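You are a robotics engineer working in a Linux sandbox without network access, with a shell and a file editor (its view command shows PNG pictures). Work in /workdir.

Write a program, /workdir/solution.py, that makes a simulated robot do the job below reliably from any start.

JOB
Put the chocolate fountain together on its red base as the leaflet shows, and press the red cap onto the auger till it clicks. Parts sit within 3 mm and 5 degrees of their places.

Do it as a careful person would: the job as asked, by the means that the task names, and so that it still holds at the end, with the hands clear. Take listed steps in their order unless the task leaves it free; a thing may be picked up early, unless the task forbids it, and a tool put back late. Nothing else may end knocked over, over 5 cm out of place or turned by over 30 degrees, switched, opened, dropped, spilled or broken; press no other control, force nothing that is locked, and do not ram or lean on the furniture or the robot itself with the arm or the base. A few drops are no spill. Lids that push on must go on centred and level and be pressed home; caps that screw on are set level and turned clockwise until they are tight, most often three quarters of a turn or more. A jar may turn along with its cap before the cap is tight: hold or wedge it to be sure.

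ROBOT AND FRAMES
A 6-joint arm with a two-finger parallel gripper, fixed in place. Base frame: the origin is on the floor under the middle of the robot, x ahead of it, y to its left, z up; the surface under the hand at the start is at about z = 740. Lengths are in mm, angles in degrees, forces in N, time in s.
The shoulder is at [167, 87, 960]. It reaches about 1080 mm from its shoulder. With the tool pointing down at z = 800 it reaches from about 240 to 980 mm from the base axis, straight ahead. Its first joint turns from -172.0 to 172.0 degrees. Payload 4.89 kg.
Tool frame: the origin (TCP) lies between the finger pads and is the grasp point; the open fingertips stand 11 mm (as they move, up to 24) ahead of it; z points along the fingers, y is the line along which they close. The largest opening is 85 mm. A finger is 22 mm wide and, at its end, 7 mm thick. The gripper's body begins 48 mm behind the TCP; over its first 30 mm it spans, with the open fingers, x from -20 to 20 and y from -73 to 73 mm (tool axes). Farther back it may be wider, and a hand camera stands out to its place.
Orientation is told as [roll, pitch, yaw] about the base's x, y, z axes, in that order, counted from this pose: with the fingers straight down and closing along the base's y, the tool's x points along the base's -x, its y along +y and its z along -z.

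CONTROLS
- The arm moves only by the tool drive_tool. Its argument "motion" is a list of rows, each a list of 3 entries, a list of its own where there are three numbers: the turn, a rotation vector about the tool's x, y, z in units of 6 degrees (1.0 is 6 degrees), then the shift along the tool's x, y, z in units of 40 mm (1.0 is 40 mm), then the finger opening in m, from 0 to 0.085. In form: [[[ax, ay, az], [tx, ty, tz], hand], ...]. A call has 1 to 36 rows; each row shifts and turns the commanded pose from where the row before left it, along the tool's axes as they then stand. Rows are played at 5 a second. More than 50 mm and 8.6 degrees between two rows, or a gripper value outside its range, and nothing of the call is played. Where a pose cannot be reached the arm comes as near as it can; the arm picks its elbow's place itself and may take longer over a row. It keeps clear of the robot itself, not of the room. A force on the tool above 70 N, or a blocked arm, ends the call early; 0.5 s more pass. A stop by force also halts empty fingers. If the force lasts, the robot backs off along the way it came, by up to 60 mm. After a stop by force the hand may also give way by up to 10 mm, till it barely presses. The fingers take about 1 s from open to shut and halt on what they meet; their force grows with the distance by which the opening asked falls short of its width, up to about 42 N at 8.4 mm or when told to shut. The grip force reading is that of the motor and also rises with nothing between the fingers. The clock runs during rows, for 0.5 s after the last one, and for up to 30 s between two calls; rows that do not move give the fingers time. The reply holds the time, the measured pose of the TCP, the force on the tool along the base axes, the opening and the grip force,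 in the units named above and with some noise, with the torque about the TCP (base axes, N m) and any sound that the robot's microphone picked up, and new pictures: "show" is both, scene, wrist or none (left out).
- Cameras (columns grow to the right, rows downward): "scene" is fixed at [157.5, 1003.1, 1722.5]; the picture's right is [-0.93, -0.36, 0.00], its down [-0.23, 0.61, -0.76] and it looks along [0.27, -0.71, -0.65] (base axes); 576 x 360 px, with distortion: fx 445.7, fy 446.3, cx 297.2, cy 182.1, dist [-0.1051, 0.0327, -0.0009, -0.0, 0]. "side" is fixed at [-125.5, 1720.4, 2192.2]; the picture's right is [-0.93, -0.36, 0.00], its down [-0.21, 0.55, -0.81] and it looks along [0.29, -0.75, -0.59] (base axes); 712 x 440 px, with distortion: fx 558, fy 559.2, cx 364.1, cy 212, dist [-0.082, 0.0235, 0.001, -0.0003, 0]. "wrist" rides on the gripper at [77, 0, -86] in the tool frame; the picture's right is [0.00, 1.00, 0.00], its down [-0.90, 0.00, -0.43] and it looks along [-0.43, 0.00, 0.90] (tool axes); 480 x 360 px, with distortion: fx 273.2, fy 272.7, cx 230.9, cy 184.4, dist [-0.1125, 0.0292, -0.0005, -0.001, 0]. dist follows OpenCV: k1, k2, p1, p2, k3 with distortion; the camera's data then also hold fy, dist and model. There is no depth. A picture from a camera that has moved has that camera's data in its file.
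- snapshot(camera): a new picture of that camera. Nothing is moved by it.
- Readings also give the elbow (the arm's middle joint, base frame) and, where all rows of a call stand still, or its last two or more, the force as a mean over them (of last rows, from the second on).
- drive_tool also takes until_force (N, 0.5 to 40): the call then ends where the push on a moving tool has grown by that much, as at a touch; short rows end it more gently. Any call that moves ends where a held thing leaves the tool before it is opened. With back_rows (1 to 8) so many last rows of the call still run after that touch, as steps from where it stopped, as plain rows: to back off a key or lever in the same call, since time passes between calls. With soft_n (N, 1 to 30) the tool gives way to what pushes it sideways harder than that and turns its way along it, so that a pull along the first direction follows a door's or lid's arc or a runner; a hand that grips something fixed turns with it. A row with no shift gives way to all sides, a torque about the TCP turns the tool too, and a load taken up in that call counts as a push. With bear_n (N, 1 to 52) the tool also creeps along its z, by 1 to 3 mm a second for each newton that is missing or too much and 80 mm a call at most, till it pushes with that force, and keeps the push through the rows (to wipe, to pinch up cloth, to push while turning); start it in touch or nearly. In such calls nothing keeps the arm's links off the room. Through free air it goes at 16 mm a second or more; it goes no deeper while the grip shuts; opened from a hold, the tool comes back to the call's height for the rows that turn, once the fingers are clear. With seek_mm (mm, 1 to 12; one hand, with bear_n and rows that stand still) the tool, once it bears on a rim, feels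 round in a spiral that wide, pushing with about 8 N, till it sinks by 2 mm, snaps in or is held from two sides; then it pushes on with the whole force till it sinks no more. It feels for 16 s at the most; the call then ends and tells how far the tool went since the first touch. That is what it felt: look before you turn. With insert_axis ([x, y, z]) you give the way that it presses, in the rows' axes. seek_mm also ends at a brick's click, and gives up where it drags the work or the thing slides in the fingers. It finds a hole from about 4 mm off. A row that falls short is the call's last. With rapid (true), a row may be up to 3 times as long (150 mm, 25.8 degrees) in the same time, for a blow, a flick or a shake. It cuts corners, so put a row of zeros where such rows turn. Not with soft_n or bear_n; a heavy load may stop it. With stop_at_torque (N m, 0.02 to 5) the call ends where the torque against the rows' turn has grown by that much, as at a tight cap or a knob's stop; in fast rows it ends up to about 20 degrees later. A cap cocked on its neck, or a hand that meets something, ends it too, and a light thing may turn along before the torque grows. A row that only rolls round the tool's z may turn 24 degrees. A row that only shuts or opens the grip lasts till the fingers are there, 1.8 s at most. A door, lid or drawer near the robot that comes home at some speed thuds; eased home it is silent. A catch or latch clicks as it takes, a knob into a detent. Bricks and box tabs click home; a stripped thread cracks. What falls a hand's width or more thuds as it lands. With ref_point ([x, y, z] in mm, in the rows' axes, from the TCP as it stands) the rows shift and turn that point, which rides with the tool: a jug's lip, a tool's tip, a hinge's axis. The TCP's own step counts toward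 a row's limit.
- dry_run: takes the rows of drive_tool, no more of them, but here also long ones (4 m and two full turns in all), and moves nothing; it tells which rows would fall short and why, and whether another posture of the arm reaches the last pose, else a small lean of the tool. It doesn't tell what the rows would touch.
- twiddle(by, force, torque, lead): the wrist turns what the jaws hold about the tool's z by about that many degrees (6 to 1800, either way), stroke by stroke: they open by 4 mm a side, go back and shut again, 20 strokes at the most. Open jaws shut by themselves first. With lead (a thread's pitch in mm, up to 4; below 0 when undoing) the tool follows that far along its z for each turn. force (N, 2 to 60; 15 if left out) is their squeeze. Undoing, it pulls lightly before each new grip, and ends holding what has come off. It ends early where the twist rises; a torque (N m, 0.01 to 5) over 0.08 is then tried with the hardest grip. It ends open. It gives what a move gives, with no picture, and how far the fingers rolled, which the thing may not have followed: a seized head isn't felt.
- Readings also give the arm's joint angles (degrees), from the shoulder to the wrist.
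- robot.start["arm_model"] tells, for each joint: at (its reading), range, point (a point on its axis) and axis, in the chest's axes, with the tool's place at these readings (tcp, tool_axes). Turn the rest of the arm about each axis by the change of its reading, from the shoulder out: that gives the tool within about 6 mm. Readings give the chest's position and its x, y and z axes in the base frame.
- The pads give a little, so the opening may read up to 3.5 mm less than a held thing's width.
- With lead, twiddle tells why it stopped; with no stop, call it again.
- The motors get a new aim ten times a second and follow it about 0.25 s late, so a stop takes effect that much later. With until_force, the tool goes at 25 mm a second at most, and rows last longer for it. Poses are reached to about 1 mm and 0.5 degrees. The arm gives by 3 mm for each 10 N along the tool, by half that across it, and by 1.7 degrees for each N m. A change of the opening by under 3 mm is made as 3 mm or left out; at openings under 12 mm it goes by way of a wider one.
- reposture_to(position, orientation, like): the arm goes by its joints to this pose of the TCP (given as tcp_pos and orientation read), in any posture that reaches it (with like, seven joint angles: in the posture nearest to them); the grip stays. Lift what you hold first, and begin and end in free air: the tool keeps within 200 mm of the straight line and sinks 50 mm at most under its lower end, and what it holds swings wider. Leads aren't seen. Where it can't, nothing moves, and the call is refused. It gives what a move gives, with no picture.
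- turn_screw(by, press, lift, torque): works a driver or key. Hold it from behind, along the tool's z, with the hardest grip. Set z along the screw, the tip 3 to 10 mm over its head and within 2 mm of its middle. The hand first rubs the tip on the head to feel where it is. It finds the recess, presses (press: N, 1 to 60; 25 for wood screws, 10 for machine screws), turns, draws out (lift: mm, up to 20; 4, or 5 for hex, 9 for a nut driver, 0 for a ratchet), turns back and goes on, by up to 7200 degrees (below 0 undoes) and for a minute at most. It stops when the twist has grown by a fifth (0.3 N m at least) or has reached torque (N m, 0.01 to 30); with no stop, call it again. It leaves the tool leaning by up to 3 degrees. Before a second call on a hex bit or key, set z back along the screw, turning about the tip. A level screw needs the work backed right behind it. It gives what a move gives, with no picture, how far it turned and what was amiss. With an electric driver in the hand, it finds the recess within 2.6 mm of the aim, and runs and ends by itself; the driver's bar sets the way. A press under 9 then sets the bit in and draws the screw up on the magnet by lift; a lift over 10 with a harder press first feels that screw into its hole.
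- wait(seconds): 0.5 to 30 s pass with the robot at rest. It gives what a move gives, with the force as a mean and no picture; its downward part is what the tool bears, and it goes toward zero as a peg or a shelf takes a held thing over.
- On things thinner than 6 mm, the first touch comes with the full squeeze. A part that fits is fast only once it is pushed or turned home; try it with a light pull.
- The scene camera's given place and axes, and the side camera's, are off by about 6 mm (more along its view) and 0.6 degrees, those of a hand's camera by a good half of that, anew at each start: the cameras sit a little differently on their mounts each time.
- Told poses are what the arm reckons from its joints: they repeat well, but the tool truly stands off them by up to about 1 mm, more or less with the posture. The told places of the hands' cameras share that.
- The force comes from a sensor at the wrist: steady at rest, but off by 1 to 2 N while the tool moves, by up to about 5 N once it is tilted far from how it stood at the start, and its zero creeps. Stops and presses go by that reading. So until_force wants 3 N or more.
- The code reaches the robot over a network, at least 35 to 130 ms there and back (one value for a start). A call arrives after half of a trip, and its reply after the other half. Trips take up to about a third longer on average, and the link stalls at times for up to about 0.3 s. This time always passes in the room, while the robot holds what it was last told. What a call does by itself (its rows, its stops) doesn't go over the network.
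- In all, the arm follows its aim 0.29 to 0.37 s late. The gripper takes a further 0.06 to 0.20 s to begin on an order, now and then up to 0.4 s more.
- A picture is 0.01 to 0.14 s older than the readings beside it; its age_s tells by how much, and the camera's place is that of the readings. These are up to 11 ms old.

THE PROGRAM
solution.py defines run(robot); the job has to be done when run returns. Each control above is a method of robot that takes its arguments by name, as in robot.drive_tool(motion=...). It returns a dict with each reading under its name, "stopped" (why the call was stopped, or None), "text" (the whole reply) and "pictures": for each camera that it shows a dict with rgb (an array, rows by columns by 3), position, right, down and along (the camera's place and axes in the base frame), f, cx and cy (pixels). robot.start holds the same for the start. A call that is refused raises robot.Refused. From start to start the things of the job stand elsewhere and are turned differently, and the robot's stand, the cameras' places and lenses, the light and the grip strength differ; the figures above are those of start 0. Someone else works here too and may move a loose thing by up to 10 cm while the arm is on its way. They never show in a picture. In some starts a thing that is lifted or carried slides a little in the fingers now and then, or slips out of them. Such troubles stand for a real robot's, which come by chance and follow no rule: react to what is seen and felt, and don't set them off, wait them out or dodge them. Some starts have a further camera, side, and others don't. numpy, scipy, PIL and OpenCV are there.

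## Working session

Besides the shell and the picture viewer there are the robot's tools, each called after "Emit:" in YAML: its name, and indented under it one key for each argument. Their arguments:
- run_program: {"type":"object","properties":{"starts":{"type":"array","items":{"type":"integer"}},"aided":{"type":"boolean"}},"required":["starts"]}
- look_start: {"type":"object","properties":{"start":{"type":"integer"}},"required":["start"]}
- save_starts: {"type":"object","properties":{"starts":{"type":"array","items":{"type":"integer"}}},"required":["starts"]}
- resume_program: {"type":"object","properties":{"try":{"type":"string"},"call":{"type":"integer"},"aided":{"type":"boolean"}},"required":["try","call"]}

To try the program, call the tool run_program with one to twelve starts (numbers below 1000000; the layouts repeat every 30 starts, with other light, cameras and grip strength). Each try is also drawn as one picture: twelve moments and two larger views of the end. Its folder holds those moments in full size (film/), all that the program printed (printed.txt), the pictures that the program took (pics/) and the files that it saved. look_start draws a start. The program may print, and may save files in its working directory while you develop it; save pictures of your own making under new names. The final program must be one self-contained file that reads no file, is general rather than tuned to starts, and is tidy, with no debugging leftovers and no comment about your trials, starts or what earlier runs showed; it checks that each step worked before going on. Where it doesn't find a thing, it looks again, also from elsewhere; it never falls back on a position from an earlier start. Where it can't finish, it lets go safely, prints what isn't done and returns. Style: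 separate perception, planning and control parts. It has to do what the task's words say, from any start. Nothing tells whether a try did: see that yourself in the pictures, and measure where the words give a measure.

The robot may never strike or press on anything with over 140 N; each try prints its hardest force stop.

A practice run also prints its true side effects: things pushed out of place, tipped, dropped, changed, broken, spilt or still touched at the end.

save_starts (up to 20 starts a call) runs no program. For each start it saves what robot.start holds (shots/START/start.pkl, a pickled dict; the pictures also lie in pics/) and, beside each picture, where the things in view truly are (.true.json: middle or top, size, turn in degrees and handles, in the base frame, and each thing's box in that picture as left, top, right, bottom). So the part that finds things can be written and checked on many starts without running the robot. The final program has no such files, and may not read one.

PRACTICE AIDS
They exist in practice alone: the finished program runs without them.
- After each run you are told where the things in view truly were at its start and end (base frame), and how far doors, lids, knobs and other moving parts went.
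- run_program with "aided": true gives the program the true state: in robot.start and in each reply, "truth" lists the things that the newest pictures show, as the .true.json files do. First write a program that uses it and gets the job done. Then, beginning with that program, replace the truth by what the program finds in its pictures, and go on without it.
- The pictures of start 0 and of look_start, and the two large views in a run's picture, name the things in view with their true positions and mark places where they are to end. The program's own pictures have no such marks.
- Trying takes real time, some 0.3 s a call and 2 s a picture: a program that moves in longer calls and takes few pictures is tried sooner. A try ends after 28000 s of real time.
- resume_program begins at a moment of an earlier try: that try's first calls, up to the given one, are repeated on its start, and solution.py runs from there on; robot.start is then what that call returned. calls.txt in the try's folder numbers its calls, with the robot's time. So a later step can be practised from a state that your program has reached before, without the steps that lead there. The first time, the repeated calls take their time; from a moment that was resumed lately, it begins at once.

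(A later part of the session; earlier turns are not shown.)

```bash
cd /workdir && cat src/00_geometry.py src/10_models.py
```

```text
"""Assemble the chocolate fountain on its red base and press the cap onto the auger.

The file has five parts: geometry and models, perception, planning, control and the job.
Lengths are in mm, angles in degrees, forces in N.  A pose is a 4 x 4 matrix; a part's pose
has its origin in the middle of the part's underside and its z along the part's axis.
"""
from collections import Counter
from contextlib import suppress
from copy import copy
from dataclasses import dataclass, replace
from functools import cache, cached_property
from itertools import product

import cv2
import numpy as np
from scipy.spatial.transform import Rotation

# ======================================================================================
# Geometry
# ======================================================================================

X, Y, Z = np.eye(3)


def log(*a):
    pass


def unit(v):
    return v / np.maximum(np.linalg.norm(v, axis=-1, keepdims=True), 1e-12)


def frame(axes=np.eye(3), origin=(0, 0, 0)):
    pose = np.eye(4)
    pose[:3, :3], pose[:3, 3] = axes, origin
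    return pose


def shift(offset):
    return frame(origin=offset)


def turn(rotation_vector, about=(0, 0, 0)):
    """The rotation by a rotation vector (degrees) about a point."""
    axes = Rotation.from_rotvec(rotation_vector, degrees=True).as_matrix()
    return frame(axes, about - axes @ about)


def inverse(pose):
    return frame(pose[:3, :3].T, -pose[:3, :3].T @ pose[:3, 3])


def mapped(pose, points):
    return points @ pose[:3, :3].T + pose[:3, 3]


def origin_of(pose):
    return pose[:3, 3]


def axis_of(pose):
    return pose[:3, 2]


def rotation_of(pose):
    return Rotation.from_matrix(pose[:3, :3]).as_rotvec(degrees=True)


def angle_between(a, b):
    return np.degrees(np.arctan2(np.linalg.norm(np.cross(a, b)), a @ b))


def heading(azimuth):
    return np.array([np.cos(np.radians(azimuth)), np.sin(np.radians(azimuth)), 0.0])


def azimuth_of(v):
    return np.degrees(np.arctan2(v[1], v[0]))


def leaning(azimuth, tilt):
    """The rotation that tips the z axis by tilt towards azimuth."""
    return turn(tilt * heading(azimuth + 90))


def aligned(pose, axis, origin=(0, 0, 0)):
    """The pose, turned the least so that its z lies along axis, and put at origin."""
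    swing = unit(np.cross(axis_of(pose), axis)) * angle_between(axis_of(pose), axis)
    return frame((turn(swing) @ pose)[:3, :3], origin)


def tippings(step, most=180.0):
    """Rotations that tip the z axis every way by up to most, about step apart."""
    counts = {tilt: round(360 * np.sin(np.radians(tilt)) / step) or 1 for tilt in np.arange(0, most + 0.1, step)}
    return np.array([leaning(360 * k / count, tilt) for tilt, count in counts.items() for k in range(count)])


def lattice(reach, step):
    """Offsets on a regular grid that spans -reach to reach along each axis."""
    counts = np.round(np.asarray(reach) / step).astype(int)
    return np.stack(np.meshgrid(*(np.arange(-n, n + 1) * step for n in counts)), -1).reshape(-1, 3)


# ======================================================================================
# Models of the parts, the furniture and the hand
# ======================================================================================

TABLE_Z = 740.0
BOARD_THICKNESS = 9.0
BOARD_Z = TABLE_Z + BOARD_THICKNESS

# How a corner of a profile shows in a picture: only as an outline, always, as the edge of a dark hole,
# as the edge of a bore that is dark while the part stands on the board, or not at all.
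SMOOTH, CREASE, HOLE, BORE, UNSEEN = range(5)


class Solid:
    """A solid of revolution; its profile (radius, height, mark) runs anticlockwise."""

    def __init__(self, profile, tone="colour"):
        self.r, self.z, self.mark = np.array(profile, float).T
        self.tone = tone
        dr, dz = np.roll(self.r, -1) - self.r, np.roll(self.z, -1) - self.z
        self.length = np.hypot(dr, dz)
        self.tr, self.tz = dr / self.length, dz / self.length
        self.convex = np.roll(self.tr, 1) * self.tz - np.roll(self.tz, 1) * self.tr > 0
        self.radius, self.height = self.r.max(), self.z.max()
        self.middle = Z * self.height / 2
        self.lookalikes = [turn(180 * X, self.middle)]    # motions that change little of its picture

    @cached_property
    def plain(self):
        """The solid as it shows in the hand or on the fountain."""
        solid = copy(self)
        solid.mark = np.where(self.mark == BORE, UNSEEN, self.mark)
        return solid

    def rings(self, spacing):
        """Corner index and angle of evenly spaced points on the corners' circles."""
        counts = np.where(self.r > 0, np.maximum(2 * np.pi * self.r / spacing, 10), 0).astype(int)
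        corner = np.repeat(np.arange(len(counts)), counts)
        return corner, np.concatenate([np.arange(n) * 2 * np.pi / max(n, 1) for n in counts])

    def contour(self, eye, spacing):
        """Points where edges would show from eye, their tangents, and the way to their bright side."""
        distance, bearing = np.hypot(eye[0], eye[1]) + 1e-9, np.arctan2(eye[1], eye[0])
        corner, angle = self.rings(spacing)
        r, z, mark = self.r[corner], self.z[corner], self.mark[corner]
        before, after = (self.tz[side] * (distance * np.cos(angle - bearing) - r) - self.tr[side] * (eye[2] - z) > 0
                         for side in (corner - 1, corner))
        outline = (before != after) & self.convex[corner]
        from_inside = (mark >= HOLE) & ((eye[2] - z) * (z - self.height / 2) < 0)
        keep = (mark != UNSEEN) & ~from_inside & (outline | (mark != SMOOTH) & (before | after))
        out = np.stack([np.cos(angle), np.sin(angle), 0 * angle], -1)[keep]
        pieces = [(out * r[keep, None] + Z * z[keep, None], np.cross(Z, out), out * (mark[keep, None] >= HOLE))]
        for side in np.flatnonzero(self.tz > 0.1):
            cosine = (self.r[side] + self.tr[side] / self.tz[side] * (eye[2] - self.z[side])) / distance
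            if abs(cosine) < 1:
                count = max(int(self.length[side] / spacing), 1)
                run = (np.arange(count)[:, None] + 0.5) * self.length[side] / count
                for sign in (-1, 1):
                    out = heading(np.degrees(bearing + sign * np.arccos(cosine)))
                    tangent = out * self.tr[side] + Z * self.tz[side]
                    points = out * self.r[side] + Z * self.z[side] + run * tangent
                    pieces.append((points, tangent + 0 * points, 0 * points))
        return tuple(np.concatenate(column) for column in zip(*pieces))

    def hides(self, points, eye):
        """Which of the points lie behind the solid's surface as seen from eye."""
        ray = unit(eye - points)
        x, y, z, dx, dy, dz = np.hstack([points, ray]).T[:, :, None]
        level, slope = self.tz * self.r + self.tr * (z - self.z), self.tr * dz
        a = self.tz ** 2 * (dx * dx + dy * dy) - slope ** 2 + 1e-12
        b = self.tz ** 2 * (x * dx + y * dy) - level * slope
        c = self.tz ** 2 * (x * x + y * y) - level ** 2
        root = np.sqrt(np.maximum(b * b - a * c, 0))
        t = np.stack([(root - b) / a, (-root - b) / a])
        dr, dh = np.hypot(x + t * dx, y + t * dy) - self.r, z + t * dz - self.z
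        run, off = dr * self.tr + dh * self.tz, dr * self.tz - dh * self.tr
        return ((t > 0.7) & (run > 0) & (run < self.length) & (np.abs(off) < 0.02)).any(axis=(0, 2))

    def distance(self, points):
        """How far the points are from the surface."""
        dr, dz = np.hypot(points[:, :1], points[:, 1:2]) - self.r, points[:, 2:] - self.z
        run = np.clip(dr * self.tr + dz * self.tz, 0, self.length)
        return np.hypot(dr - run * self.tr, dz - run * self.tz).min(axis=1)

    @cached_property
    def skin(self):
        """Points some 5 mm apart all over the surface."""
        circles = []
        for r, z, tr, tz, length in zip(self.r, self.z, self.tr, self.tz, self.length):
            for run in np.arange(0, length, 5.0):
                angle = np.linspace(0, 2 * np.pi, int(1.3 * (r + run * tr)) + 1, endpoint=False)
                circles.append(np.stack([(r + run * tr) * np.cos(angle), (r + run * tr) * np.sin(angle),
                                         0 * angle + z + run * tz], -1))
        return np.concatenate(circles)


class Screw(Solid):
    """A solid of revolution with a right-handed flight wound round it."""

    def __init__(self, profile, radius, pitch, start, end):
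        super().__init__(profile)
        self.radius, self.pitch, self.start, self.end = radius, pitch, start, end
        self.lookalikes = [turn(flip * X, Z * (start + end) / 2) @ shift(laps * pitch * Z)
                           for flip in (0, 180) for laps in (-1, 0, 1) if flip or laps]

    def flight(self, spacing):
        turns = (self.end - self.start) / self.pitch
        angle = np.arange(0, 2 * np.pi * turns, spacing / self.radius)
        out = np.stack([np.cos(angle), np.sin(angle), 0 * angle], -1)
        rise = self.pitch / (2 * np.pi)
        return out * self.radius + Z * (self.start + rise * angle[:, None]), unit(np.cross(Z, out) * self.radius + Z * rise)

    def contour(self, eye, spacing):
        points, tangents = self.flight(spacing)
        return tuple(np.concatenate(pair) for pair in zip(super().contour(eye, spacing), (points, tangents, 0 * points)))

    def hides(self, points, eye):
        ray = unit(eye - points)
        a = (ray[:, :2] ** 2).sum(1) + 1e-9
        b = (points * ray)[:, :2].sum(1)
        root = np.sqrt(np.maximum(b * b - a * ((points[:, :2] ** 2).sum(1) - self.radius ** 2), 0))
        enter, leave = np.maximum((-b - root) / a, 1.0), (root - b) / a
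        chord = points[:, None] + np.linspace(enter, leave, 12).T[:, :, None] * ray[:, None]
        wound = np.unwrap(np.arctan2(chord[..., 1], chord[..., 0])) / (2 * np.pi)
        lap = np.floor((chord[..., 2] - self.start) / self.pitch - wound)
        among = (chord[:, 1:, 2] > self.start) & (chord[:, 1:, 2] < self.end)
        return super().hides(points, eye) | (leave > enter) & ((np.diff(lap) != 0) & among).any(1)

    def distance(self, points):
        beside = np.hypot(points[:, 0], points[:, 1]) - self.radius
        beyond = np.maximum(self.start - points[:, 2], points[:, 2] - self.end)
        return np.minimum(super().distance(points), np.hypot(np.maximum(beside, 0), np.maximum(beyond, 0)))

    @cached_property
    def skin(self):
        return np.concatenate([super().skin, self.flight(4.0)[0]])


class Panel:
    """A flat rectangle, given by its middle and two half sides, that is greyer than the wood."""

    tone = "wood"

    def __init__(self, middle, half_a, half_b):
        self.middle, self.halves = np.array(middle, float), np.array([half_a, half_b], float)
        self.radius = np.linalg.norm(self.halves.sum(0))

    def contour(self, eye, spacing):
        pieces = []
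        for (across, along), sign in product((self.halves, self.halves[::-1]), (-1, 1)):
            run = np.linspace(-0.93, 0.93, int(2 * np.linalg.norm(along) / spacing) + 2)[:, None]
            points = self.middle + sign * across + run * along
            pieces.append((points, unit(along) + 0 * points, sign * unit(across) + 0 * points))
        return tuple(np.concatenate(column) for column in zip(*pieces))

    def hides(self, points, eye):
        normal = np.cross(*self.halves)
        share = (self.middle - points) @ normal / ((eye - points) @ normal)
        hit = points + share[:, None] * (eye - points) - self.middle
        return (share > 0.01) & (share < 1) & (np.abs(hit @ np.linalg.pinv(self.halves)) < 1).all(1)

    @cached_property
    def skin(self):
        runs = (np.linspace(-1, 1, int(np.linalg.norm(half) / 4)) for half in self.halves)
        return self.middle + np.stack(np.meshgrid(*runs), -1).reshape(-1, 2) @ self.halves


def tier_shape(bore, radius):
    collar, span = bore + 3, radius - bore - 3
    return Solid([(bore + 0.1, 15.3, CREASE), (radius - 3, 0, UNSEEN), (radius, 0, CREASE),
                  (radius - 0.04 * span, 4.8, SMOOTH), (radius - 0.17 * span, 9.2, SMOOTH),
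                  (radius - 0.55 * span, 13.5, SMOOTH), (collar, 16.4, CREASE), (collar, 29, SMOOTH),
                  (collar - 0.9, 30, CREASE), (bore - 0.2, 30, BORE)])


BASE_SHAPE = Solid([(0, 0, UNSEEN), (63, 0, UNSEEN), (64.3, 11, SMOOTH), (62, 28.3, SMOOTH), (57, 58, SMOOTH),
                    (55.6, 58.1, CREASE), (56, 61, CREASE), (11.7, 62, HOLE), (11.8, 66.3, SMOOTH),
                    (8.7, 70, SMOOTH), (4, 70, SMOOTH), (4, 84.2, SMOOTH), (2, 88, SMOOTH), (0, 88, UNSEEN)])
BASIN_SHAPE = Solid([(12.3, 0, UNSEEN), (60, 0, SMOOTH), (80, 35, SMOOTH), (81, 36, CREASE), (75.7, 36, CREASE),
                     (58, 3, UNSEEN), (29.3, 3, SMOOTH), (29.3, 26.4, CREASE), (27.3, 26.4, HOLE),
                     (26, 20, UNSEEN), (26, 3, UNSEEN), (12.3, 3, CREASE)])
AUGER_SHAPE = Screw([(0, 0, UNSEEN), (7.7, 0, SMOOTH), (8, 21, SMOOTH), (5, 26, SMOOTH), (5, 132, SMOOTH),
                     (9, 137, SMOOTH), (9, 141, CREASE), (3.9, 141, CREASE), (3.9, 150.2, SMOOTH),
                     (2.6, 152, CREASE), (0, 152, UNSEEN)], radius=12, pitch=20, start=10, end=130)
TOWER_SHAPE = Solid([(23, 0, UNSEEN), (25.4, 0, SMOOTH), (25.4, 58, CREASE), (22.4, 58, UNSEEN),
                     (22.4, 85, SMOOTH), (21.6, 86, CREASE), (19.4, 86, UNSEEN), (19.4, 113, SMOOTH),
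                     (18.6, 114, CREASE), (16.4, 114, UNSEEN), (16.4, 141, SMOOTH), (15.8, 142, CREASE),
                     (14.2, 142, HOLE), (14.2, 50, UNSEEN)])
CROWN_SHAPE = Solid([(17, 0, CREASE), (20, 0, CREASE), (20, 8, UNSEEN), (25.4, 16.2, SMOOTH), (27.1, 22, CREASE),
                     (25.7, 22, CREASE), (23.5, 16, UNSEEN), (13, 10, CREASE), (13, 8, UNSEEN), (17, 8, UNSEEN)])
CAP_SHAPE = Solid([(5.5, 0, CREASE), (11, 0, CREASE), (11, 24.8, SMOOTH), (8.4, 28, CREASE), (0, 28, UNSEEN),
                   (0, 14, UNSEEN), (4.3, 14, UNSEEN), (4.3, 1.5, UNSEEN)])
PEG_SHAPE = Solid([(0, 0, UNSEEN), (4, 0, UNSEEN), (4, 20, UNSEEN), (0, 20, UNSEEN)])    # the auger stands on it
BOARD = Panel((0, 0, BOARD_THICKNESS / 2), (140, 0, 0), (0, 380, 0))
LEAFLET = Panel((76, 0, 133), (76, 0, 131), (0, 210, 0))


@dataclass(frozen=True, eq=False)
class Part:
    """A part of the fountain; heights are along its axis."""

    name: str
    shape: Solid
    seat: float      # height of its place over the underside of the base
    entry: float     # how far over its place it comes clear of the parts below
    guided: float    # how far over its place it can't catch on anything any more
    holds: tuple     # where it may be gripped: the height that the fingers reach down to, and the diameter
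    tilt: float = 15.0    # by how much it may well lean before it is touched


BASE = Part("base", BASE_SHAPE, 0, 0, 0, ((72, 8),))
BASIN = Part("basin", BASIN_SHAPE, 62, 26, 5.5, ((8, 58.4),))
AUGER = Part("auger", AUGER_SHAPE, 70, 19, 12, ((112, 24), (85, 24)))
TOWER = Part("tower", TOWER_SHAPE, 66, 156, 15, ((118, 32.8), (90, 38.8)), tilt=60)
LARGE_TIER = Part("large tier", tier_shape(23, 60.3), 108, 114, 20, ((19, 52),))
MIDDLE_TIER = Part("middle tier", tier_shape(20, 49.3), 136, 86, 20, ((19, 46),))
SMALL_TIER = Part("small tier", tier_shape(17, 38.3), 163.5, 59, 20, ((19, 40),))
CROWN = Part("crown", CROWN_SHAPE, 200, 22, 5.5, ((10, 54),))
CAP = Part("cap", CAP_SHAPE, 212, 11, 6, ((9, 22), (12.5, 22)), tilt=90)
ORDER = (BASE, BASIN, AUGER, TOWER, LARGE_TIER, MIDDLE_TIER, SMALL_TIER, CROWN, CAP)

FULL_OPENING = 85.0
FINGER_HALF_WIDTH = 11.0
TOOL_DOWN = turn(180 * Y)


def fingertip(opening):
    """How far the fingertips stand ahead of the TCP; the fingers swing on parallel links."""
    return np.sqrt(57.5 ** 2 - (opening / 2 - 5.5) ** 2) - 33


def finger_boxes(opening):
    """Boxes (low corner, high corner) in the tool frame that enclose both fingers."""
    inner, tip = opening / 2, fingertip(opening)
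    boxes = np.array([[(-11, inner, tip - 38), (11, inner + 7.5, tip)],
                      [(-9, inner + 5, tip - 40), (9, inner + 14, tip - 14)],
                      [(-19, inner + 1, tip - 60), (19, inner + 22, tip - 36)],
                      [(-20, inner / 2 + 6, -80), (20, inner + 32, tip - 52)]])
    return np.concatenate([boxes, np.sort(boxes * (1, -1, 1), axis=1)])


HAND_BOXES = np.array([[(-20, -38, -80), (20, 38, -48)],       # palm
                       [(-40, -40, -200), (40, 40, -78)],      # body and flange
                       [(-58, -22, -135), (-30, 22, -85)],     # connector
                       [(30, -12, -135), (80, 12, -95)],       # camera bracket
                       [(58, -20, -122), (104, 20, -76)]])     # camera

HOUSING_RADIUS = 62.0                                          # of the wrist joints
```

```bash
cd /workdir && cat src/20_perception.py src/22_search.py
```

```text
# ======================================================================================
# Perception: models are laid over the edges in the hand camera's pictures
# ======================================================================================

SIGNED_BONUS = 2.0    # an edge whose bright side is known counts that much more
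NEAR = 190.0          # closer than this, a model's own errors outgrow a pixel


@dataclass(frozen=True, eq=False)
class Body:
    """A shape at a pose, with the share of its contour that the pictures bear out."""

    shape: object
    pose: np.ndarray
    support: float = 0.0

    def moved(self, motion):
        return replace(self, pose=motion @ self.pose)

    def point(self, height):
        """The point of its axis at that height."""
        return mapped(self.pose, Z * height)

    @property
    def middle(self):
        return mapped(self.pose, self.shape.middle)

    @property
    def axis(self):
        return axis_of(self.pose)

    @cached_property
    def skin(self):
        return mapped(self.pose, self.shape.skin)

    @cached_property
    def extent(self):
        """The radius of a ball about its middle that holds it."""
        return np.linalg.norm(self.skin - self.middle, axis=1).max()

    def hides(self, points, eye):
        back = inverse(self.pose)
        return self.shape.hides(mapped(back, points), mapped(back, eye))


class Mount:
    """Where the hand camera sits in the tool frame; calibration corrects it."""

    def __init__(self, pose):
        self.pose = pose


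class Layer:
    """One rendering of a picture, and maps of the edges in it."""

    def __init__(self, image):
        self.image = cv2.GaussianBlur(image, (0, 0), 0.6)
        self.maps = {}

    @cached_property
    def edges(self):
        """Thin edges as unit vectors: their doubled angle, and the way to their bright side."""
        smooth = cv2.GaussianBlur(self.image, (0, 0), 0.6)
        gx, gy = (cv2.Sobel(smooth, cv2.CV_32F, *order, scale=1 / 8) for order in ((1, 0), (0, 1)))
        doubled = ((gx + 1j * gy) ** 2).mean(2)
        strength, across = np.sqrt(np.abs(doubled)), np.exp(0.5j * np.angle(doubled)).astype(np.complex64)
        rows, columns = np.indices(strength.shape, np.float32)
        ahead, behind = (cv2.remap(strength, columns + s * across.real, rows + s * across.imag, cv2.INTER_LINEAR)
                         for s in (1, -1))
        weight = (strength >= ahead) * (strength >= behind) * strength ** 2 / (strength ** 2 + 3.0 ** 2)
        bright = across * np.sign(gx.mean(2) * across.real + gy.mean(2) * across.imag)
        return np.dstack([(across ** 2).real, (across ** 2).imag, bright.real, bright.imag]) * weight[..., None]

    def spread(self, blur):
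        """The edge map, widened so that near misses count too."""
        if blur not in self.maps:
            pairs = (cv2.GaussianBlur(self.edges, (0, 0), blur) * 2.5 * blur).reshape(*self.image.shape[:2], 2, 2)
            pairs /= np.maximum(np.linalg.norm(pairs, axis=-1, keepdims=True), 1)
            self.maps[blur] = pairs.reshape(-1, 4)
        return self.maps[blur]

    def nearest_edge(self, pixels, normals, signed, reach):
        """For each pixel: how far along its normal the likeliest edge lies, and how clear that is."""
        offsets = np.arange(-reach - 1, reach + 1.01, 0.5)
        sideways = normals[:, None, ::-1] * (1, -1)
        line = pixels[:, None] + offsets[:, None] * normals[:, None]
        left, middle, right = (cv2.remap(self.image, (line + s * sideways).astype(np.float32), None, cv2.INTER_CUBIC)
                               for s in (-1.2, 0, 1.2))
        profile = (left + middle + right) / 3
        across, along = profile[:, 2:] - profile[:, :-2], (right - left)[:, 1:-1] / 2.4
        slope = np.sqrt((across ** 2).mean(2))
        slope[signed[:, None] & (across.mean(2) < 0)] = 0
        a, b, c = slope[:, :-2], slope[:, 1:-1], slope[:, 2:]
        parallel = (along[:, 1:-1] ** 2).mean(2) < 0.25 * b ** 2
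        clarity = (b > a) * (b >= c) * parallel * b ** 2 / (b ** 2 + 4.0 ** 2)
        place = offsets[2:-2] + 0.25 * np.clip((a - c) / np.minimum(a - 2 * b + c, -1e-6), -1, 1)
        best = np.arange(len(pixels)), np.argmax(clarity * np.exp(-(place / reach) ** 2), axis=1)
        return place[best], clarity[best]


class View:
    """A picture of the hand camera, and how the hand stood for it."""

    def __init__(self, picture, tool, opening, mount):
        self.rgb = np.asarray(picture["rgb"])
        self.focal = np.array([picture["f"], picture.get("fy", picture["f"])])
        self.centre = np.array([picture["cx"], picture["cy"]])
        self.distortion = [float(k) for k in picture.get("dist", np.zeros(5))]
        self.tool, self.opening, self.mount = tool, opening, mount
        self.layers = {}

    @property
    def camera(self):
        return self.tool @ self.mount.pose

    def seen_from(self, tool):
        """The same picture in a world where the tool stood at that pose."""
        view = copy(self)
        view.tool = tool
        return view

    def layer(self, tone):
        if tone not in self.layers:
            image = self.rgb.astype(np.float32)
            red, green, blue = cv2.split(image)
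            if tone == "wood":
                image = np.dstack([150 * (red - blue) / (red + blue + 20)] * 3)
            elif tone == "red":
                image = np.dstack([150 * np.maximum((red - green) / (red + green + 20) - 0.25, 0)] * 3)
            self.layers[tone] = Layer(image)
        return self.layers[tone]

    def lens(self, local):
        """Pixels of points that are given in the camera's frame."""
        depth = np.maximum(local[..., 2], 1.0)
        x, y = np.clip(local[..., 0] / depth, -1.5, 1.5), np.clip(local[..., 1] / depth, -1.5, 1.5)
        k1, k2, p1, p2, k3 = self.distortion
        rr = x * x + y * y
        gain = 1 + rr * (k1 + rr * (k2 + rr * k3))
        bent = np.stack([x * gain + 2 * p1 * x * y + p2 * (rr + 2 * x * x),
                         y * gain + 2 * p2 * x * y + p1 * (rr + 2 * y * y)], -1)
        return bent * self.focal.astype(bent.dtype) + self.centre.astype(bent.dtype)

    def project(self, points):
        return self.lens(mapped(inverse(self.camera), points))

    def in_frame(self, pixels):
        rows, columns = self.rgb.shape[:2]
        return (pixels[..., 0] > 3) & (pixels[..., 0] < columns - 4) & (pixels[..., 1] > 3) & (pixels[..., 1] < rows - 4)

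    def behind_fingers(self, points):
        eye = origin_of(self.mount.pose)
        rays = (mapped(inverse(self.tool), points) - eye)[:, None, None] + 1e-9
        shares = (finger_boxes(self.opening) + [[-0.7], [0.7]] - eye) / rays
        return (shares.min(2).max(2) < np.minimum(shares.max(2).min(2), 1)).any(1)

    @cached_property
    def unobstructed(self):
        """The pixels that the fingers leave free, as a flat mask."""
        mask = np.ones(self.rgb.shape[:2], np.uint8)
        for box in finger_boxes(self.opening):
            corners = self.lens(mapped(inverse(self.mount.pose), np.array(list(product(*box.T)))))
            cv2.fillConvexPoly(mask, cv2.convexHull(np.round(corners).astype(np.int32)), 0)
        return cv2.erode(mask, np.ones((5, 5), np.uint8)).ravel().astype(bool)

    def trace(self, body, spacing, others=(), cropped=True):
        """The body's visible contour, every few pixels: points, pixels, normals, and which normals are signed."""
        eye = origin_of(self.camera)
        pitch = spacing * np.linalg.norm(body.middle - eye) / self.focal[0]
        points, tangents, bright = body.shape.contour(mapped(inverse(body.pose), eye), pitch)
        points, tangents, bright = mapped(body.pose, points), tangents @ body.pose[:3, :3].T, bright @ body.pose[:3, :3].T
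        pixels = self.project(points)
        keep = self.in_frame(pixels) & ~self.behind_fingers(points) if cropped else np.ones(len(points), bool)
        for blocker in (body, *others):
            keep[keep] = ~blocker.hides(points[keep], eye)
        points, pixels, tangents, bright = points[keep], pixels[keep], tangents[keep], bright[keep]
        normals = unit(self.project(points + 0.1 * tangents) - pixels)[:, ::-1] * (1, -1)
        side = np.sign(((self.project(points + 0.1 * bright) - pixels) * normals).sum(1))
        signed = bright.any(axis=1)
        return points, pixels, normals * np.where(signed, side, 1)[:, None], signed


def match(body, views, offsets, blur, tone=None, spacing=5.0, others=(), held=False):
    """How well the body's contour lies on edges when it is shifted by each of the offsets."""
    total, count = np.zeros(len(offsets)), np.zeros(len(offsets))
    for view in views:
        pixel = view.project(body.middle + offsets)
        if np.abs((pixel - view.centre) / view.centre).max(1).min() > 1.6:
            continue
        points, _, normals, signed = view.trace(body, spacing, others, cropped=held)
        nx, ny = normals.T
        pattern = np.stack([(nx * nx - ny * ny) * ~signed, 2 * nx * ny * ~signed, nx * signed, ny * signed], -1)
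        weight = 1 + SIGNED_BONUS * signed
        to_camera = inverse(view.camera)
        pixels = view.lens(mapped(to_camera, points).astype(np.float32)
                           + (offsets @ to_camera[:3, :3].T).astype(np.float32)[:, None])
        seen = view.in_frame(pixels)
        whole = (pixels + 0.5).astype(np.int32)
        index = (whole[..., 1] * view.rgb.shape[1] + whole[..., 0]) * seen
        if not held:
            seen &= view.unobstructed[index]
        edges = view.layer(tone or body.shape.tone).spread(blur).take(index, axis=0)
        total += (np.einsum("npk,pk->np", edges, pattern.astype(np.float32)) * seen) @ weight
        count += seen @ weight
    return total / (count + 100 / spacing)


def best_matches(guesses, views, offsets, blur, keep=1, **options):
    """The guesses that match best, each shifted by its best offset."""
    scored = []
    for guess in guesses:
        scores = match(guess, views, offsets, blur, **options)
        scored.append(replace(guess.moved(shift(offsets[scores.argmax()])), support=scores.max()))
    return sorted(scored, key=lambda body: -body.support)[:keep]


def edge_equations(body, view, others, reach, pivot):
    """How far the contour is off its edges, how sure and how telling each edge is, and how the contour
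    moves with the body (shift, then turn about pivot) and with the camera on its mount."""
    points, pixels, normals, signed = view.trace(body, 2.5, others)
    if not len(points):
        return np.zeros(0), np.zeros(0), np.zeros(0), np.zeros((0, 12))
    to_camera = inverse(view.camera)
    local = mapped(to_camera, points)
    slack = max(NEAR / np.median(local[:, 2]), 1)
    misses, clarity = view.layer(body.shape.tone).nearest_edge(pixels, normals, signed, round(2 * reach * slack) / 2)
    local_rate = np.stack([((view.lens(local + 0.01 * step) - pixels) * normals).sum(1) * 100 for step in (X, Y, Z)], -1)
    rate = local_rate @ to_camera[:3, :3]
    rates = np.hstack([rate, np.radians(np.cross(points - pivot, rate)),
                       -local_rate, -np.radians(np.cross(local, local_rate))])
    return misses / slack, clarity, 1 + SIGNED_BONUS * signed, rates / slack


def fit(bodies, views, others=(), reaches=(3, 3, 2, 2, 1.5, 1.5, 1.5), give=(5.0, 10.0), calibrate=False):
    """Move the bodies as one until their contours lie on the edges in the views.

    give tells how far (mm, degrees) the bodies may well be off, as two numbers or as six.
    With calibrate the camera's mount is corrected too.
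    """
    size = 12 if calibrate else 6
    stiffness = np.r_[np.repeat(give, 6 // len(give)), [3.0] * 3, [0.5] * 3][:size] ** -2.0
    gone, support = np.zeros(size), 0.0
    for reach in reaches:
        pivot = np.mean([body.middle for body in bodies], axis=0)
        misses, clarity, worth, rates = map(np.concatenate, zip(*(
            edge_equations(body, view, [*others, *(b for b in bodies if b is not body)], reach, pivot)
            for body in bodies for view in views)))
        rates, step = rates[:, :size], np.zeros(size)
        for _ in range(3):
            weights = worth * clarity / (1 + ((misses - rates @ step) / (0.3 * reach)) ** 2) ** 2
            step = np.linalg.solve(rates.T @ (weights[:, None] * rates) + np.diag(stiffness),
                                   rates.T @ (weights * misses) - stiffness * gone)
        gone += step
        support = (clarity * np.exp(-((misses - rates @ step) / 0.7) ** 2)) @ worth / (worth.sum() + 20)
        bodies = [body.moved(shift(step[:3]) @ turn(step[3:6], pivot)) for body in bodies]
        if calibrate:
            views[0].mount.pose = views[0].mount.pose @ shift(step[6:9]) @ turn(step[9:])
    return [replace(body, support=support) for body in bodies]



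# ======================================================================================
# Perception: sweeping the pictures for a shape in any pose
# ======================================================================================

ASPECTS = tippings(15)[:, :3, 2]    # the ways of looking at a shape for which its contour is tabulated
SAMPLES = 56                        # points of a tabulated contour
SLANTS = 16                         # directions of an edge that are told apart
CHANCE = 0.2                        # how well an edge is matched by chance
COARSE, FINE = 2, 1                 # how many pixels go into a cell of a map of evidence
MARGIN = 48                         # cells added round such a map
TILE = 60.0                         # the side of the square that is swept at once


@cache
def contour_table(shape):
    """For each aspect: points of the shape's contour about its middle, their tangents and their bright sides."""
    table = np.zeros((len(ASPECTS), 3, SAMPLES, 3))
    for entry, way in zip(table, ASPECTS):
        eye = shape.middle + 400 * way
        points, tangents, bright = shape.contour(eye, 2.0)
        run = np.cumsum(np.linalg.norm(np.cross(tangents, way), axis=1) * ~shape.hides(points, eye))
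        if run.any():
            chosen = np.searchsorted(run, (np.arange(SAMPLES) + 0.5) / SAMPLES * run[-1])
            entry[:] = points[chosen] - shape.middle, tangents[chosen], bright[chosen]
    return table


class Evidence:
    """How much each pixel of a view speaks for an edge of each slant that no known body explains."""

    def __init__(self, view, tone, known):
        self.view, edges = view, view.layer(tone).edges[..., 2:]
        free, strength = view.unobstructed.reshape(edges.shape[:2]), np.linalg.norm(edges, axis=-1)
        unexplained = np.uint8(free & (strength > 0.05))
        for body in known:
            for column, row in view.trace(body, 3.0, [other for other in known if other is not body])[1]:
                cv2.circle(unexplained, (round(column), round(row)), 2, 0, -1)
        at = np.nonzero(unexplained)
        self.maps = {cell: np.zeros((SLANTS * 3 // 2, *(np.array(free.shape) // cell + 2 * MARGIN)), np.int8)
                     for cell in (COARSE, FINE)}
        for layer in range(SLANTS * 3 // 2):    # first the edges whose bright side is known, then the others
            cosine, agreement = unit(edges[at]) @ heading(360 * layer / SLANTS)[:2], np.zeros_like(strength)
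            agreement[at] = np.maximum(cosine, 0) ** 8 if layer < SLANTS else np.maximum(2 * cosine ** 2 - 1, 0) ** 2
            for cell, maps in self.maps.items():
                spread = cv2.GaussianBlur(agreement * strength, (0, 0), 1.5 * cell) * 3.75 * cell
                maps[layer, MARGIN:-MARGIN, MARGIN:-MARGIN] = (100 * (np.minimum(spread, 1) - CHANCE) * free)[::cell, ::cell]

    def covers(self, point):
        return np.abs(self.view.project(point) / self.view.centre - 1).max() < 1.3

    def weigh(self, shape, axes, middles, offsets, cell):
        """How much speaks for the shape in each pose (axes, middle), shifted by each of the offsets."""
        view, maps, centre = self.view, self.maps[cell], middles.mean(0)
        ways = np.einsum("nij,ni->nj", axes, origin_of(view.camera) - middles)
        contours = contour_table(shape)[(ways @ ASPECTS.T).argmax(1)] @ axes.transpose(0, 2, 1)[:, None]
        points, tangents, bright = contours[:, 0] + middles[:, None], contours[:, 1], contours[:, 2]
        pixels, along, brighter = view.project(np.array([points, points + 0.1 * tangents, points + 0.1 * bright]))
        normals = (along - pixels)[..., ::-1] * (1, -1)
        backwards = ((brighter - pixels) * normals).sum(-1) < 0
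        slant = np.round((np.arctan2(normals[..., 1], normals[..., 0]) / np.pi + backwards) * SLANTS / 2) % SLANTS
        _, rows, columns = maps.shape
        place = np.clip(np.round(pixels / cell) + MARGIN, MARGIN / 2, np.array([columns, rows]) - MARGIN / 2 - 1)
        slide = np.clip(np.round((view.project(centre + offsets) - view.project(centre)) / cell), -MARGIN / 2, MARGIN / 2)
        index = np.where(bright.any(-1), slant, SLANTS + slant % (SLANTS / 2)) * rows * columns + place @ (1, columns)
        values = maps.ravel().take(index.astype(int)[..., None] + (slide @ (1, columns)).astype(int))
        return np.maximum(values.sum(1, np.int16), 0) / (100 * SAMPLES)


def likeliest(shape, evidence, axes, middles, offsets, cell, keep=1):
    """The poses for which most speaks, as bodies."""
    weights = [each.weigh(shape, axes, middles, offsets, cell) for each in evidence if each.covers(middles.mean(0))]
    scores = sum(weights, np.zeros((len(axes), len(offsets)))) / np.sqrt(max(len(weights), 1))
    return [Body(shape, frame(axes[k], middles[k] + offsets[scores[k].argmax()]) @ shift(-shape.middle), scores[k].max())
            for k in np.argsort(-scores.max(1))[:keep]]


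def distinct(bodies, keep):
    """The best supported of the bodies, without near repeats."""
    kept = []
    for body in sorted(bodies, key=lambda body: -body.support):
        if len(kept) < keep and all(np.linalg.norm(body.middle - other.middle) > 12 or body.axis @ other.axis < 0.9
                                    for other in kept):
            kept.append(body)
    return kept


def sweep(shape, tone, views, known, spots, tilt):
    """Bodies that may be the shape, resting in the tiles about the spots and leaning by up to tilt; the best first."""
    evidence = [Evidence(view, tone, known) for view in views]
    step = 90 / max(np.ceil(np.hypot(shape.radius, shape.height / 2) / 10), 4)
    spins = [turn(spin * Z) for spin in (0, 120, 240)] if isinstance(shape, Screw) else [np.eye(4)]
    axes = np.concatenate([tippings(step, tilt) @ spin for spin in spins])[:, :3, :3]
    heights = -((shape.skin - shape.middle) @ axes[:, 2].T).min(0)[:, None]
    offsets = lattice((TILE / 2, TILE / 2, 0), 6.0)
    rough = [body for spot in spots for body in likeliest(shape, evidence, axes, spot + Z * heights, offsets, COARSE, 8)]

    tips, offsets = tippings(step / 3, step * 2 / 3)[:, :3, :3], lattice((7.5, 7.5, 7.5), 2.5)
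    finer = [likeliest(shape, evidence, body.pose[:3, :3] @ tips, np.tile(body.middle, (len(tips), 1)), offsets, FINE)[0]
             for body in distinct(rough, 30 + tilt)]

    rated = []
    for guess in distinct(finer, 4 + tilt / 40):
        body = fit([guess], views, known)[0]
        shown = max(len(view.trace(body, 3.0, known)[0]) / (len(view.trace(body, 3.0, cropped=False)[0]) + 1)
                    for view in views)
        weight = likeliest(shape, evidence, body.pose[None, :3, :3], body.middle[None], lattice((1, 1, 1), 1.0), FINE)[0]
        rated.append((shown * body.support * weight.support, replace(body, support=shown * body.support)))
    return [body for _, body in sorted(rated, key=lambda pair: -pair[0])]
```

```bash
cd /workdir && cat src/25_scene.py src/40_control.py
```

```text
# ======================================================================================
# Perception: finding the things and keeping track of them
# ======================================================================================

SEEN = 0.3                                       # the least support at which a part counts as seen
ON_A_TOP = (20.0, 20.0, 0.01, 0.01, 0.01, 5.0)   # the give of a thing that can only slide and swivel
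EXPECTED = 1.2                                   # how much more the support counts for a part in its place
SEARCH_REACH = (360, 600, 0)                     # how far from the board's middle things are looked for
SEARCH_ORDER = (BASIN, LARGE_TIER, MIDDLE_TIER, SMALL_TIER, CROWN, AUGER, CAP, TOWER)


def pin_down(guess, views, others):
    """The body near a rough guess, which may be off by 8 mm and 15 degrees; a fallen one also end for end."""
    tips = [np.eye(4)] + [turn(9 * heading(azimuth), guess.middle) for azimuth in range(0, 360, 60)]
    if isinstance(guess.shape, Screw):
        tips = [turn(spin * guess.axis, guess.middle) for spin in range(0, 360, 30)]
    rough = best_matches([guess.moved(tip) for tip in tips], views, lattice((7.5, 7.5, 7.5), 2.5), 1.5, keep=2, others=others)
    best = best_fit(rough, views, others)
    if best.axis[2] < 0.9:
        alike = [replace(best, pose=best.pose @ motion) for motion in best.shape.lookalikes]
        best = best_fit([best, *alike], views, others)
    return best


def best_fit(guesses, views, others, **options):
    return max((fit([guess], views, others, **options)[0] for guess in guesses), key=lambda body: body.support)


def support_in(view, *bodies, others=()):
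    """How well one view bears out the bodies where they are thought to be."""
    return fit(bodies, [view], others, reaches=(2, 1.5), give=(0.1, 0.05))[0].support


def centred(load, planned):
    """The load as the shutting pads leave it: midway between them, and square to them."""
    axis = planned.axis if abs(planned.axis[1]) > 0.5 else unit(load.axis * (1, 0, 1))
    return Body(load.shape.plain, aligned(load.pose, axis, load.middle * (1, 0, 1)) @ shift(-load.shape.middle))


def held_body(view, load, hung, others):
    """Where the view shows the load in the tool frame; it has hung along hung, and now hangs as in the view.

    It has most likely slid downwards, if at all.  A swing between the pads has to fit far better,
    and can't be told on a load as small as the cap.
    """
    others, views = [other.moved(inverse(view.tool)) for other in others], [view.seen_from(np.eye(4))]
    ways = unit(np.linspace(hung, -view.tool[2, :3], 5) * (1, 0, 1))
    offsets = np.concatenate([np.arange(-1, 20, 0.5)[:, None] * way for way in ways])
    scores = match(load, views, offsets, 1.5, spacing=3.0, others=others, held=True)
    slid = load.moved(shift(offsets[np.argmax(scores * (1 - np.linalg.norm(offsets, axis=1) / 125))]))
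    support = fit([slid], views, others, give=(0.3, 0.15))[0].support
    if load.extent > 25:
        pinch = Z * (fingertip(view.opening) - 8)
        guesses = [load.moved(turn(swing * Y, pinch)) for swing in np.arange(-30, 31, 2.5)]
        guesses = best_matches(guesses, views, lattice((12, 0, 12), 1.5), 3.0, keep=3, others=others, held=True)
        swung = best_fit([*guesses, slid], views, others, reaches=(5, 4, 3, 2, 2, 1.5, 1.5), give=(2, 0.3, 2, 0.1, 2, 0.1))
        log('  slid/swung', support, swung.support)
        if swung.support > max(1.5 * support, SEEN):
            return swung
    return slid if support > 0.8 * SEEN else load


class Scene:
    """What is known of the things on the table."""

    def __init__(self):
        self.board, self.fixtures, self.parts, self.built = None, {}, {}, [BASE]
        self.clutter = AUGER_SHAPE.height    # how high things may stand that have not been found yet

    @property
    def stack(self):
        return [self.parts[part] for part in self.built]

    @property
    def next_part(self):
        return next((part for part in ORDER if part not in self.built), None)

    def things(self, *without):
        """The bodies that stand on the table or the board."""
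        return [body for key, body in [*self.fixtures.items(), *self.parts.items()] if key not in without]

    def inset(self, points):
        """How far the points are inside the board's outline."""
        return (BOARD.halves.sum(0) - np.abs(mapped(inverse(self.board.pose), points)))[..., :2].min(-1)

    def ground(self, points):
        if self.board is None:
            return BOARD_Z
        return np.where(self.inset(points) > -2, BOARD_Z, TABLE_Z)

    def place_of(self, part):
        return Body(part.shape.plain, self.parts[BASE].pose @ shift(Z * part.seat))

    def misfit(self, part):
        """How far the part is from its place: sideways, upwards, and in degrees."""
        body = self.parts[part].moved(inverse(self.place_of(part).pose))
        x, y, z = body.middle - part.shape.middle
        return np.hypot(x, y), z, angle_between(body.axis, Z)

    def is_on_fountain(self, part):
        return part is not BASE and self.misfit(part)[0] < 15

    def is_seated(self, part):
        aside, up, tilt = self.misfit(part)
        return aside < 2.8 and -2.8 < up < (part.guided if part is CAP else 2.8) and tilt < 4.5

    def add_to_stack(self, part):
        """Take a seated part as one of the built ones, in line with them."""
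        place = self.place_of(part)
        self.parts[part] = replace(place, pose=aligned(self.parts[part].pose, place.axis, origin_of(place.pose)))
        self.built.append(part)

    def stand_upright(self):
        """Take a base that leans by no more than the measurement's error as upright."""
        base = self.parts[BASE]
        if angle_between(base.axis, Z) < 2:
            self.parts[BASE] = replace(base, pose=aligned(base.pose, Z, base.point(60) - 60 * Z))

    def find_board(self, views, around):
        guesses = [Body(BOARD, shift((*around[:2], TABLE_Z)) @ turn(yaw * Z)) for yaw in range(-20, 21, 4)]
        rough = best_matches(guesses, views, lattice((250, 300, 0), 10.0), 4.0, spacing=24)
        if rough[0].support > 0.35:
            self.board = fit(rough, views, self.things(), reaches=(8, 6, 4, 3, 2), give=ON_A_TOP)[0]
        return self.board

    def find_furniture(self, views):
        """Pin down the board, and find the leaflet behind it."""
        self.find_board(views, self.board.middle)
        behind = self.board.pose @ shift(200 * X)
        guesses = [Body(LEAFLET, behind @ turn(yaw * Z)) for yaw in range(-12, 13, 3)]
        rough = best_matches(guesses, views, lattice((40, 250, 0), 5.0), 2.5, spacing=10)
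        leaflet = fit(rough, views, self.things(LEAFLET), reaches=(5, 4, 3, 2), give=ON_A_TOP)[0]
        if leaflet.support > 0.2:
            self.fixtures[LEAFLET] = leaflet

    def follow_stack(self, views, others, reach=0.0, slack=0.0):
        """Correct where the built parts stand, if they are off by more than slack.

        Tells whether the views show them within reach of where they were.
        """
        stack, give = self.stack, (1.0, 1.0, 0.3, 0.02, 0.02, 0.02)
        if reach:
            widest = max(stack, key=lambda body: body.shape.radius)
            found = best_matches([widest], views, lattice((reach, reach, 0), 3.0), 2.5, others=others)[0]
            stack = [body.moved(shift(found.middle - widest.middle)) for body in stack]
            if np.linalg.norm(found.middle - widest.middle) > 15:
                give = (3.0, 3.0, 3.0, 1.0, 1.0, 0.02)
        fitted = fit(stack, views, others, give=give)
        log('  stack', fitted[0].support, fitted[0].middle - self.stack[0].middle)
        if fitted[0].support > SEEN and np.linalg.norm(fitted[0].middle - self.stack[0].middle) > slack:
            self.parts.update(zip(self.built, fitted))
        return fitted[0].support > SEEN

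    def in_place(self, part, views):
        """The part as the views show it, supposing that it is in its place."""
        return fit([self.place_of(part)], views, self.things(part), give=(1.0, 0.7))[0]

    def measure(self, part, views):
        """Pin the part down in close views; tells whether they show it."""
        body, benefit = pin_down(self.parts[part], views, self.things(part)), 1.0
        if self.is_on_fountain(part):
            self.follow_stack(views, [] if part in self.built else [body], reach=9)
            seated = self.in_place(part, views)
            log('  seated/free', seated.support, body.support)
            if EXPECTED * seated.support > body.support:
                body, benefit = seated, EXPECTED
        supports = benefit * np.array([support_in(view, body, others=self.things(part)) for view in views])
        log('inspect', part.name, body.middle, body.axis, supports, 'moved', body.middle - self.parts[part].middle)
        if supports.min() < 0.6 * SEEN or supports.mean() < 0.95 * SEEN:
            return False
        self.parts[part] = body
        return True

    def settled(self, part, body):
        """The body, seen from afar, set on the ground unless some other thing bears it; None if it can't rest there."""
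        skin = body.skin[::3]
        height = (skin[:, 2] - self.ground(skin)).min()
        if height > 0 and any(thing.shape.distance(mapped(inverse(thing.pose), skin)).min() < 5
                              for thing in self.things(part, LEAFLET)):
            return body
        return body.moved(shift(-height * Z)) if abs(height) < min(0.4 * body.shape.height, 15) else None

    def search(self, part, views, fallen=False):
        """Look for the part all over the table; if it may have fallen, in any pose and also on the fountain."""
        tone, known = "red" if part is CAP else part.shape.tone, self.things(part)
        spots = mapped(self.board.pose, lattice(SEARCH_REACH, TILE))
        spots[:, 2] = self.ground(spots)
        finds = [sweep(part.shape, tone, views, known, spots, part.tilt)]
        if fallen and part is not BASE:
            foot = self.stack[0].point(BASIN.seat)
            top = max(body.point(body.shape.height)[2] for body in self.stack)
            levels = [foot + Z * rise + lattice((TILE, TILE, 0), TILE) for rise in np.arange(9, top - foot[2], 15)]
            finds.append(sweep(part.shape, tone, views, known, np.concatenate([spots, *levels]), 180))
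            if part is self.next_part:
                finds.append([self.in_place(part, views)])
        firsts = [next(filter(None, (self.settled(part, body) for body in bodies)), None) for bodies in finds]
        log('search', part.name, [b and (round(float(b.support), 2), b.middle.round(), round(angle_between(b.axis, Z))) for b in firsts])
        best = max(filter(None, firsts), key=lambda body: body.support, default=None)
        if best and best.support > (1.15 if part in self.parts else 0.7) * SEEN:
            self.parts[part] = best

    def confirm(self, part, views):
        """Tells whether views from afar show the part about where it is thought to be."""
        body = self.parts[part]
        fitted = fit([body], views, self.things(part))[0]
        log('  confirm', part.name, fitted.support, fitted.middle - body.middle)
        if fitted.support > SEEN and np.linalg.norm(fitted.middle - body.middle) > 3:
            self.parts[part] = fitted
        return fitted.support > SEEN

    def update(self, views):
        """Bring all up to date with views of the whole table; the fountain's top part may have been knocked off."""
        if not self.follow_stack(views, self.things(*self.built), reach=110, slack=2.5) and self.built == [BASE]:
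            self.search(BASE, views)
        loose = sorted((part for part in SEARCH_ORDER if part not in self.built), key=self.parts.__contains__)
        for part in loose + self.built[1:][-1:]:
            if part not in self.parts or not self.confirm(part, views):
                self.search(part, views, fallen=True)
        top = self.built[-1]
        if top is not BASE and not self.is_seated(top):
            self.built.pop()

# ======================================================================================
# Control
# ======================================================================================

FAST, SLOW, GUARDED, CREEP = 44.0, 10.0, 4.0, 2.0    # mm a row
TOUCH = 5.0                                          # the push at which a guarded move stops
MAX_ROWS = 36


class Setback(Exception):
    """A step has not worked, and may be tried again."""


class Arm:
    """Drives the tool along paths and keeps track of the commanded pose."""

    def __init__(self, robot):
        self.robot, self.reading = robot, robot.start
        self.aim, self.opening, self.clicked = self.tool, FULL_OPENING, False
        picture = robot.start["pictures"]["wrist"]
        axes = Rotation.from_matrix(np.array([picture[name] for name in ("right", "down", "along")]).T).as_matrix()
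        self.mount = Mount(inverse(self.tool) @ frame(axes, picture["position"]))

    @property
    def tool(self):
        axes = Rotation.from_euler("xyz", self.reading["orientation"], degrees=True).as_matrix()
        return frame(axes, self.reading["tcp_pos"]) @ TOOL_DOWN

    @property
    def width(self):
        return self.reading["grip_width"]

    def drive(self, path=(), stride=FAST, rest=0, show="none", **options):
        """Follow the path, then stand still for some rows; tells whether it went without a stop."""
        poses = subdivided([self.aim, *path], stride)
        poses += [poses[-1]] * rest
        while len(poses) > 1:
            part, poses = poses[:MAX_ROWS + 1], poses[MAX_ROWS:]
            steps = [inverse(start) @ end for start, end in zip(part, part[1:])]
            rows = [[(rotation_of(step) / 6).tolist(), (origin_of(step) / 40).tolist(), self.opening / 1000]
                    for step in steps]
            try:
                self.reading = self.robot.drive_tool(motion=rows, show=show if len(poses) <= 1 else "none", **options)
            except self.robot.Refused as refusal:
                raise Setback(f"a move was refused ({refusal})") from refusal
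            self.clicked |= any(sound in str(self.reading.get("heard")) for sound in ("snap", "click"))
            self.settle(part)
            if self.reading["stopped"]:
                return False
        return True

    def settle(self, poses):
        """Work out where the commanded pose has come to lie on the poses just played."""
        tool, self.aim = self.tool, poses[-1]
        if self.reading["stopped"]:
            self.aim = min(subdivided(poses, 0.2), key=lambda pose: np.linalg.norm(origin_of(pose - tool)))
        off = inverse(self.aim) @ tool
        if np.linalg.norm(origin_of(off)) > 1.2 or np.linalg.norm(rotation_of(off)) > 0.5:
            self.aim = tool

    def touch(self, goal, stride=CREEP, force=TOUCH):
        """Go straight towards goal; tells whether something was met."""
        return not self.drive([goal], stride, until_force=force)

    def feel(self, way):
        """Feel round for the hole that the held part has missed, pushing along way."""
        self.drive(rest=4, bear_n=9, seek_mm=4, insert_axis=(way @ self.aim[:3, :3]).tolist())
        self.drive([shift(-6 * way) @ self.aim], GUARDED)

    def set_fingers(self, opening):
        self.opening = min(opening, FULL_OPENING)
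        self.drive(rest=3)

    def look(self, path=()):
        """Follow the path and take a picture at its end; None if the arm was stopped."""
        if self.drive(path, rest=3, show="wrist"):
            return View(self.reading["pictures"]["wrist"], self.tool, self.width, self.mount)
        return None
```

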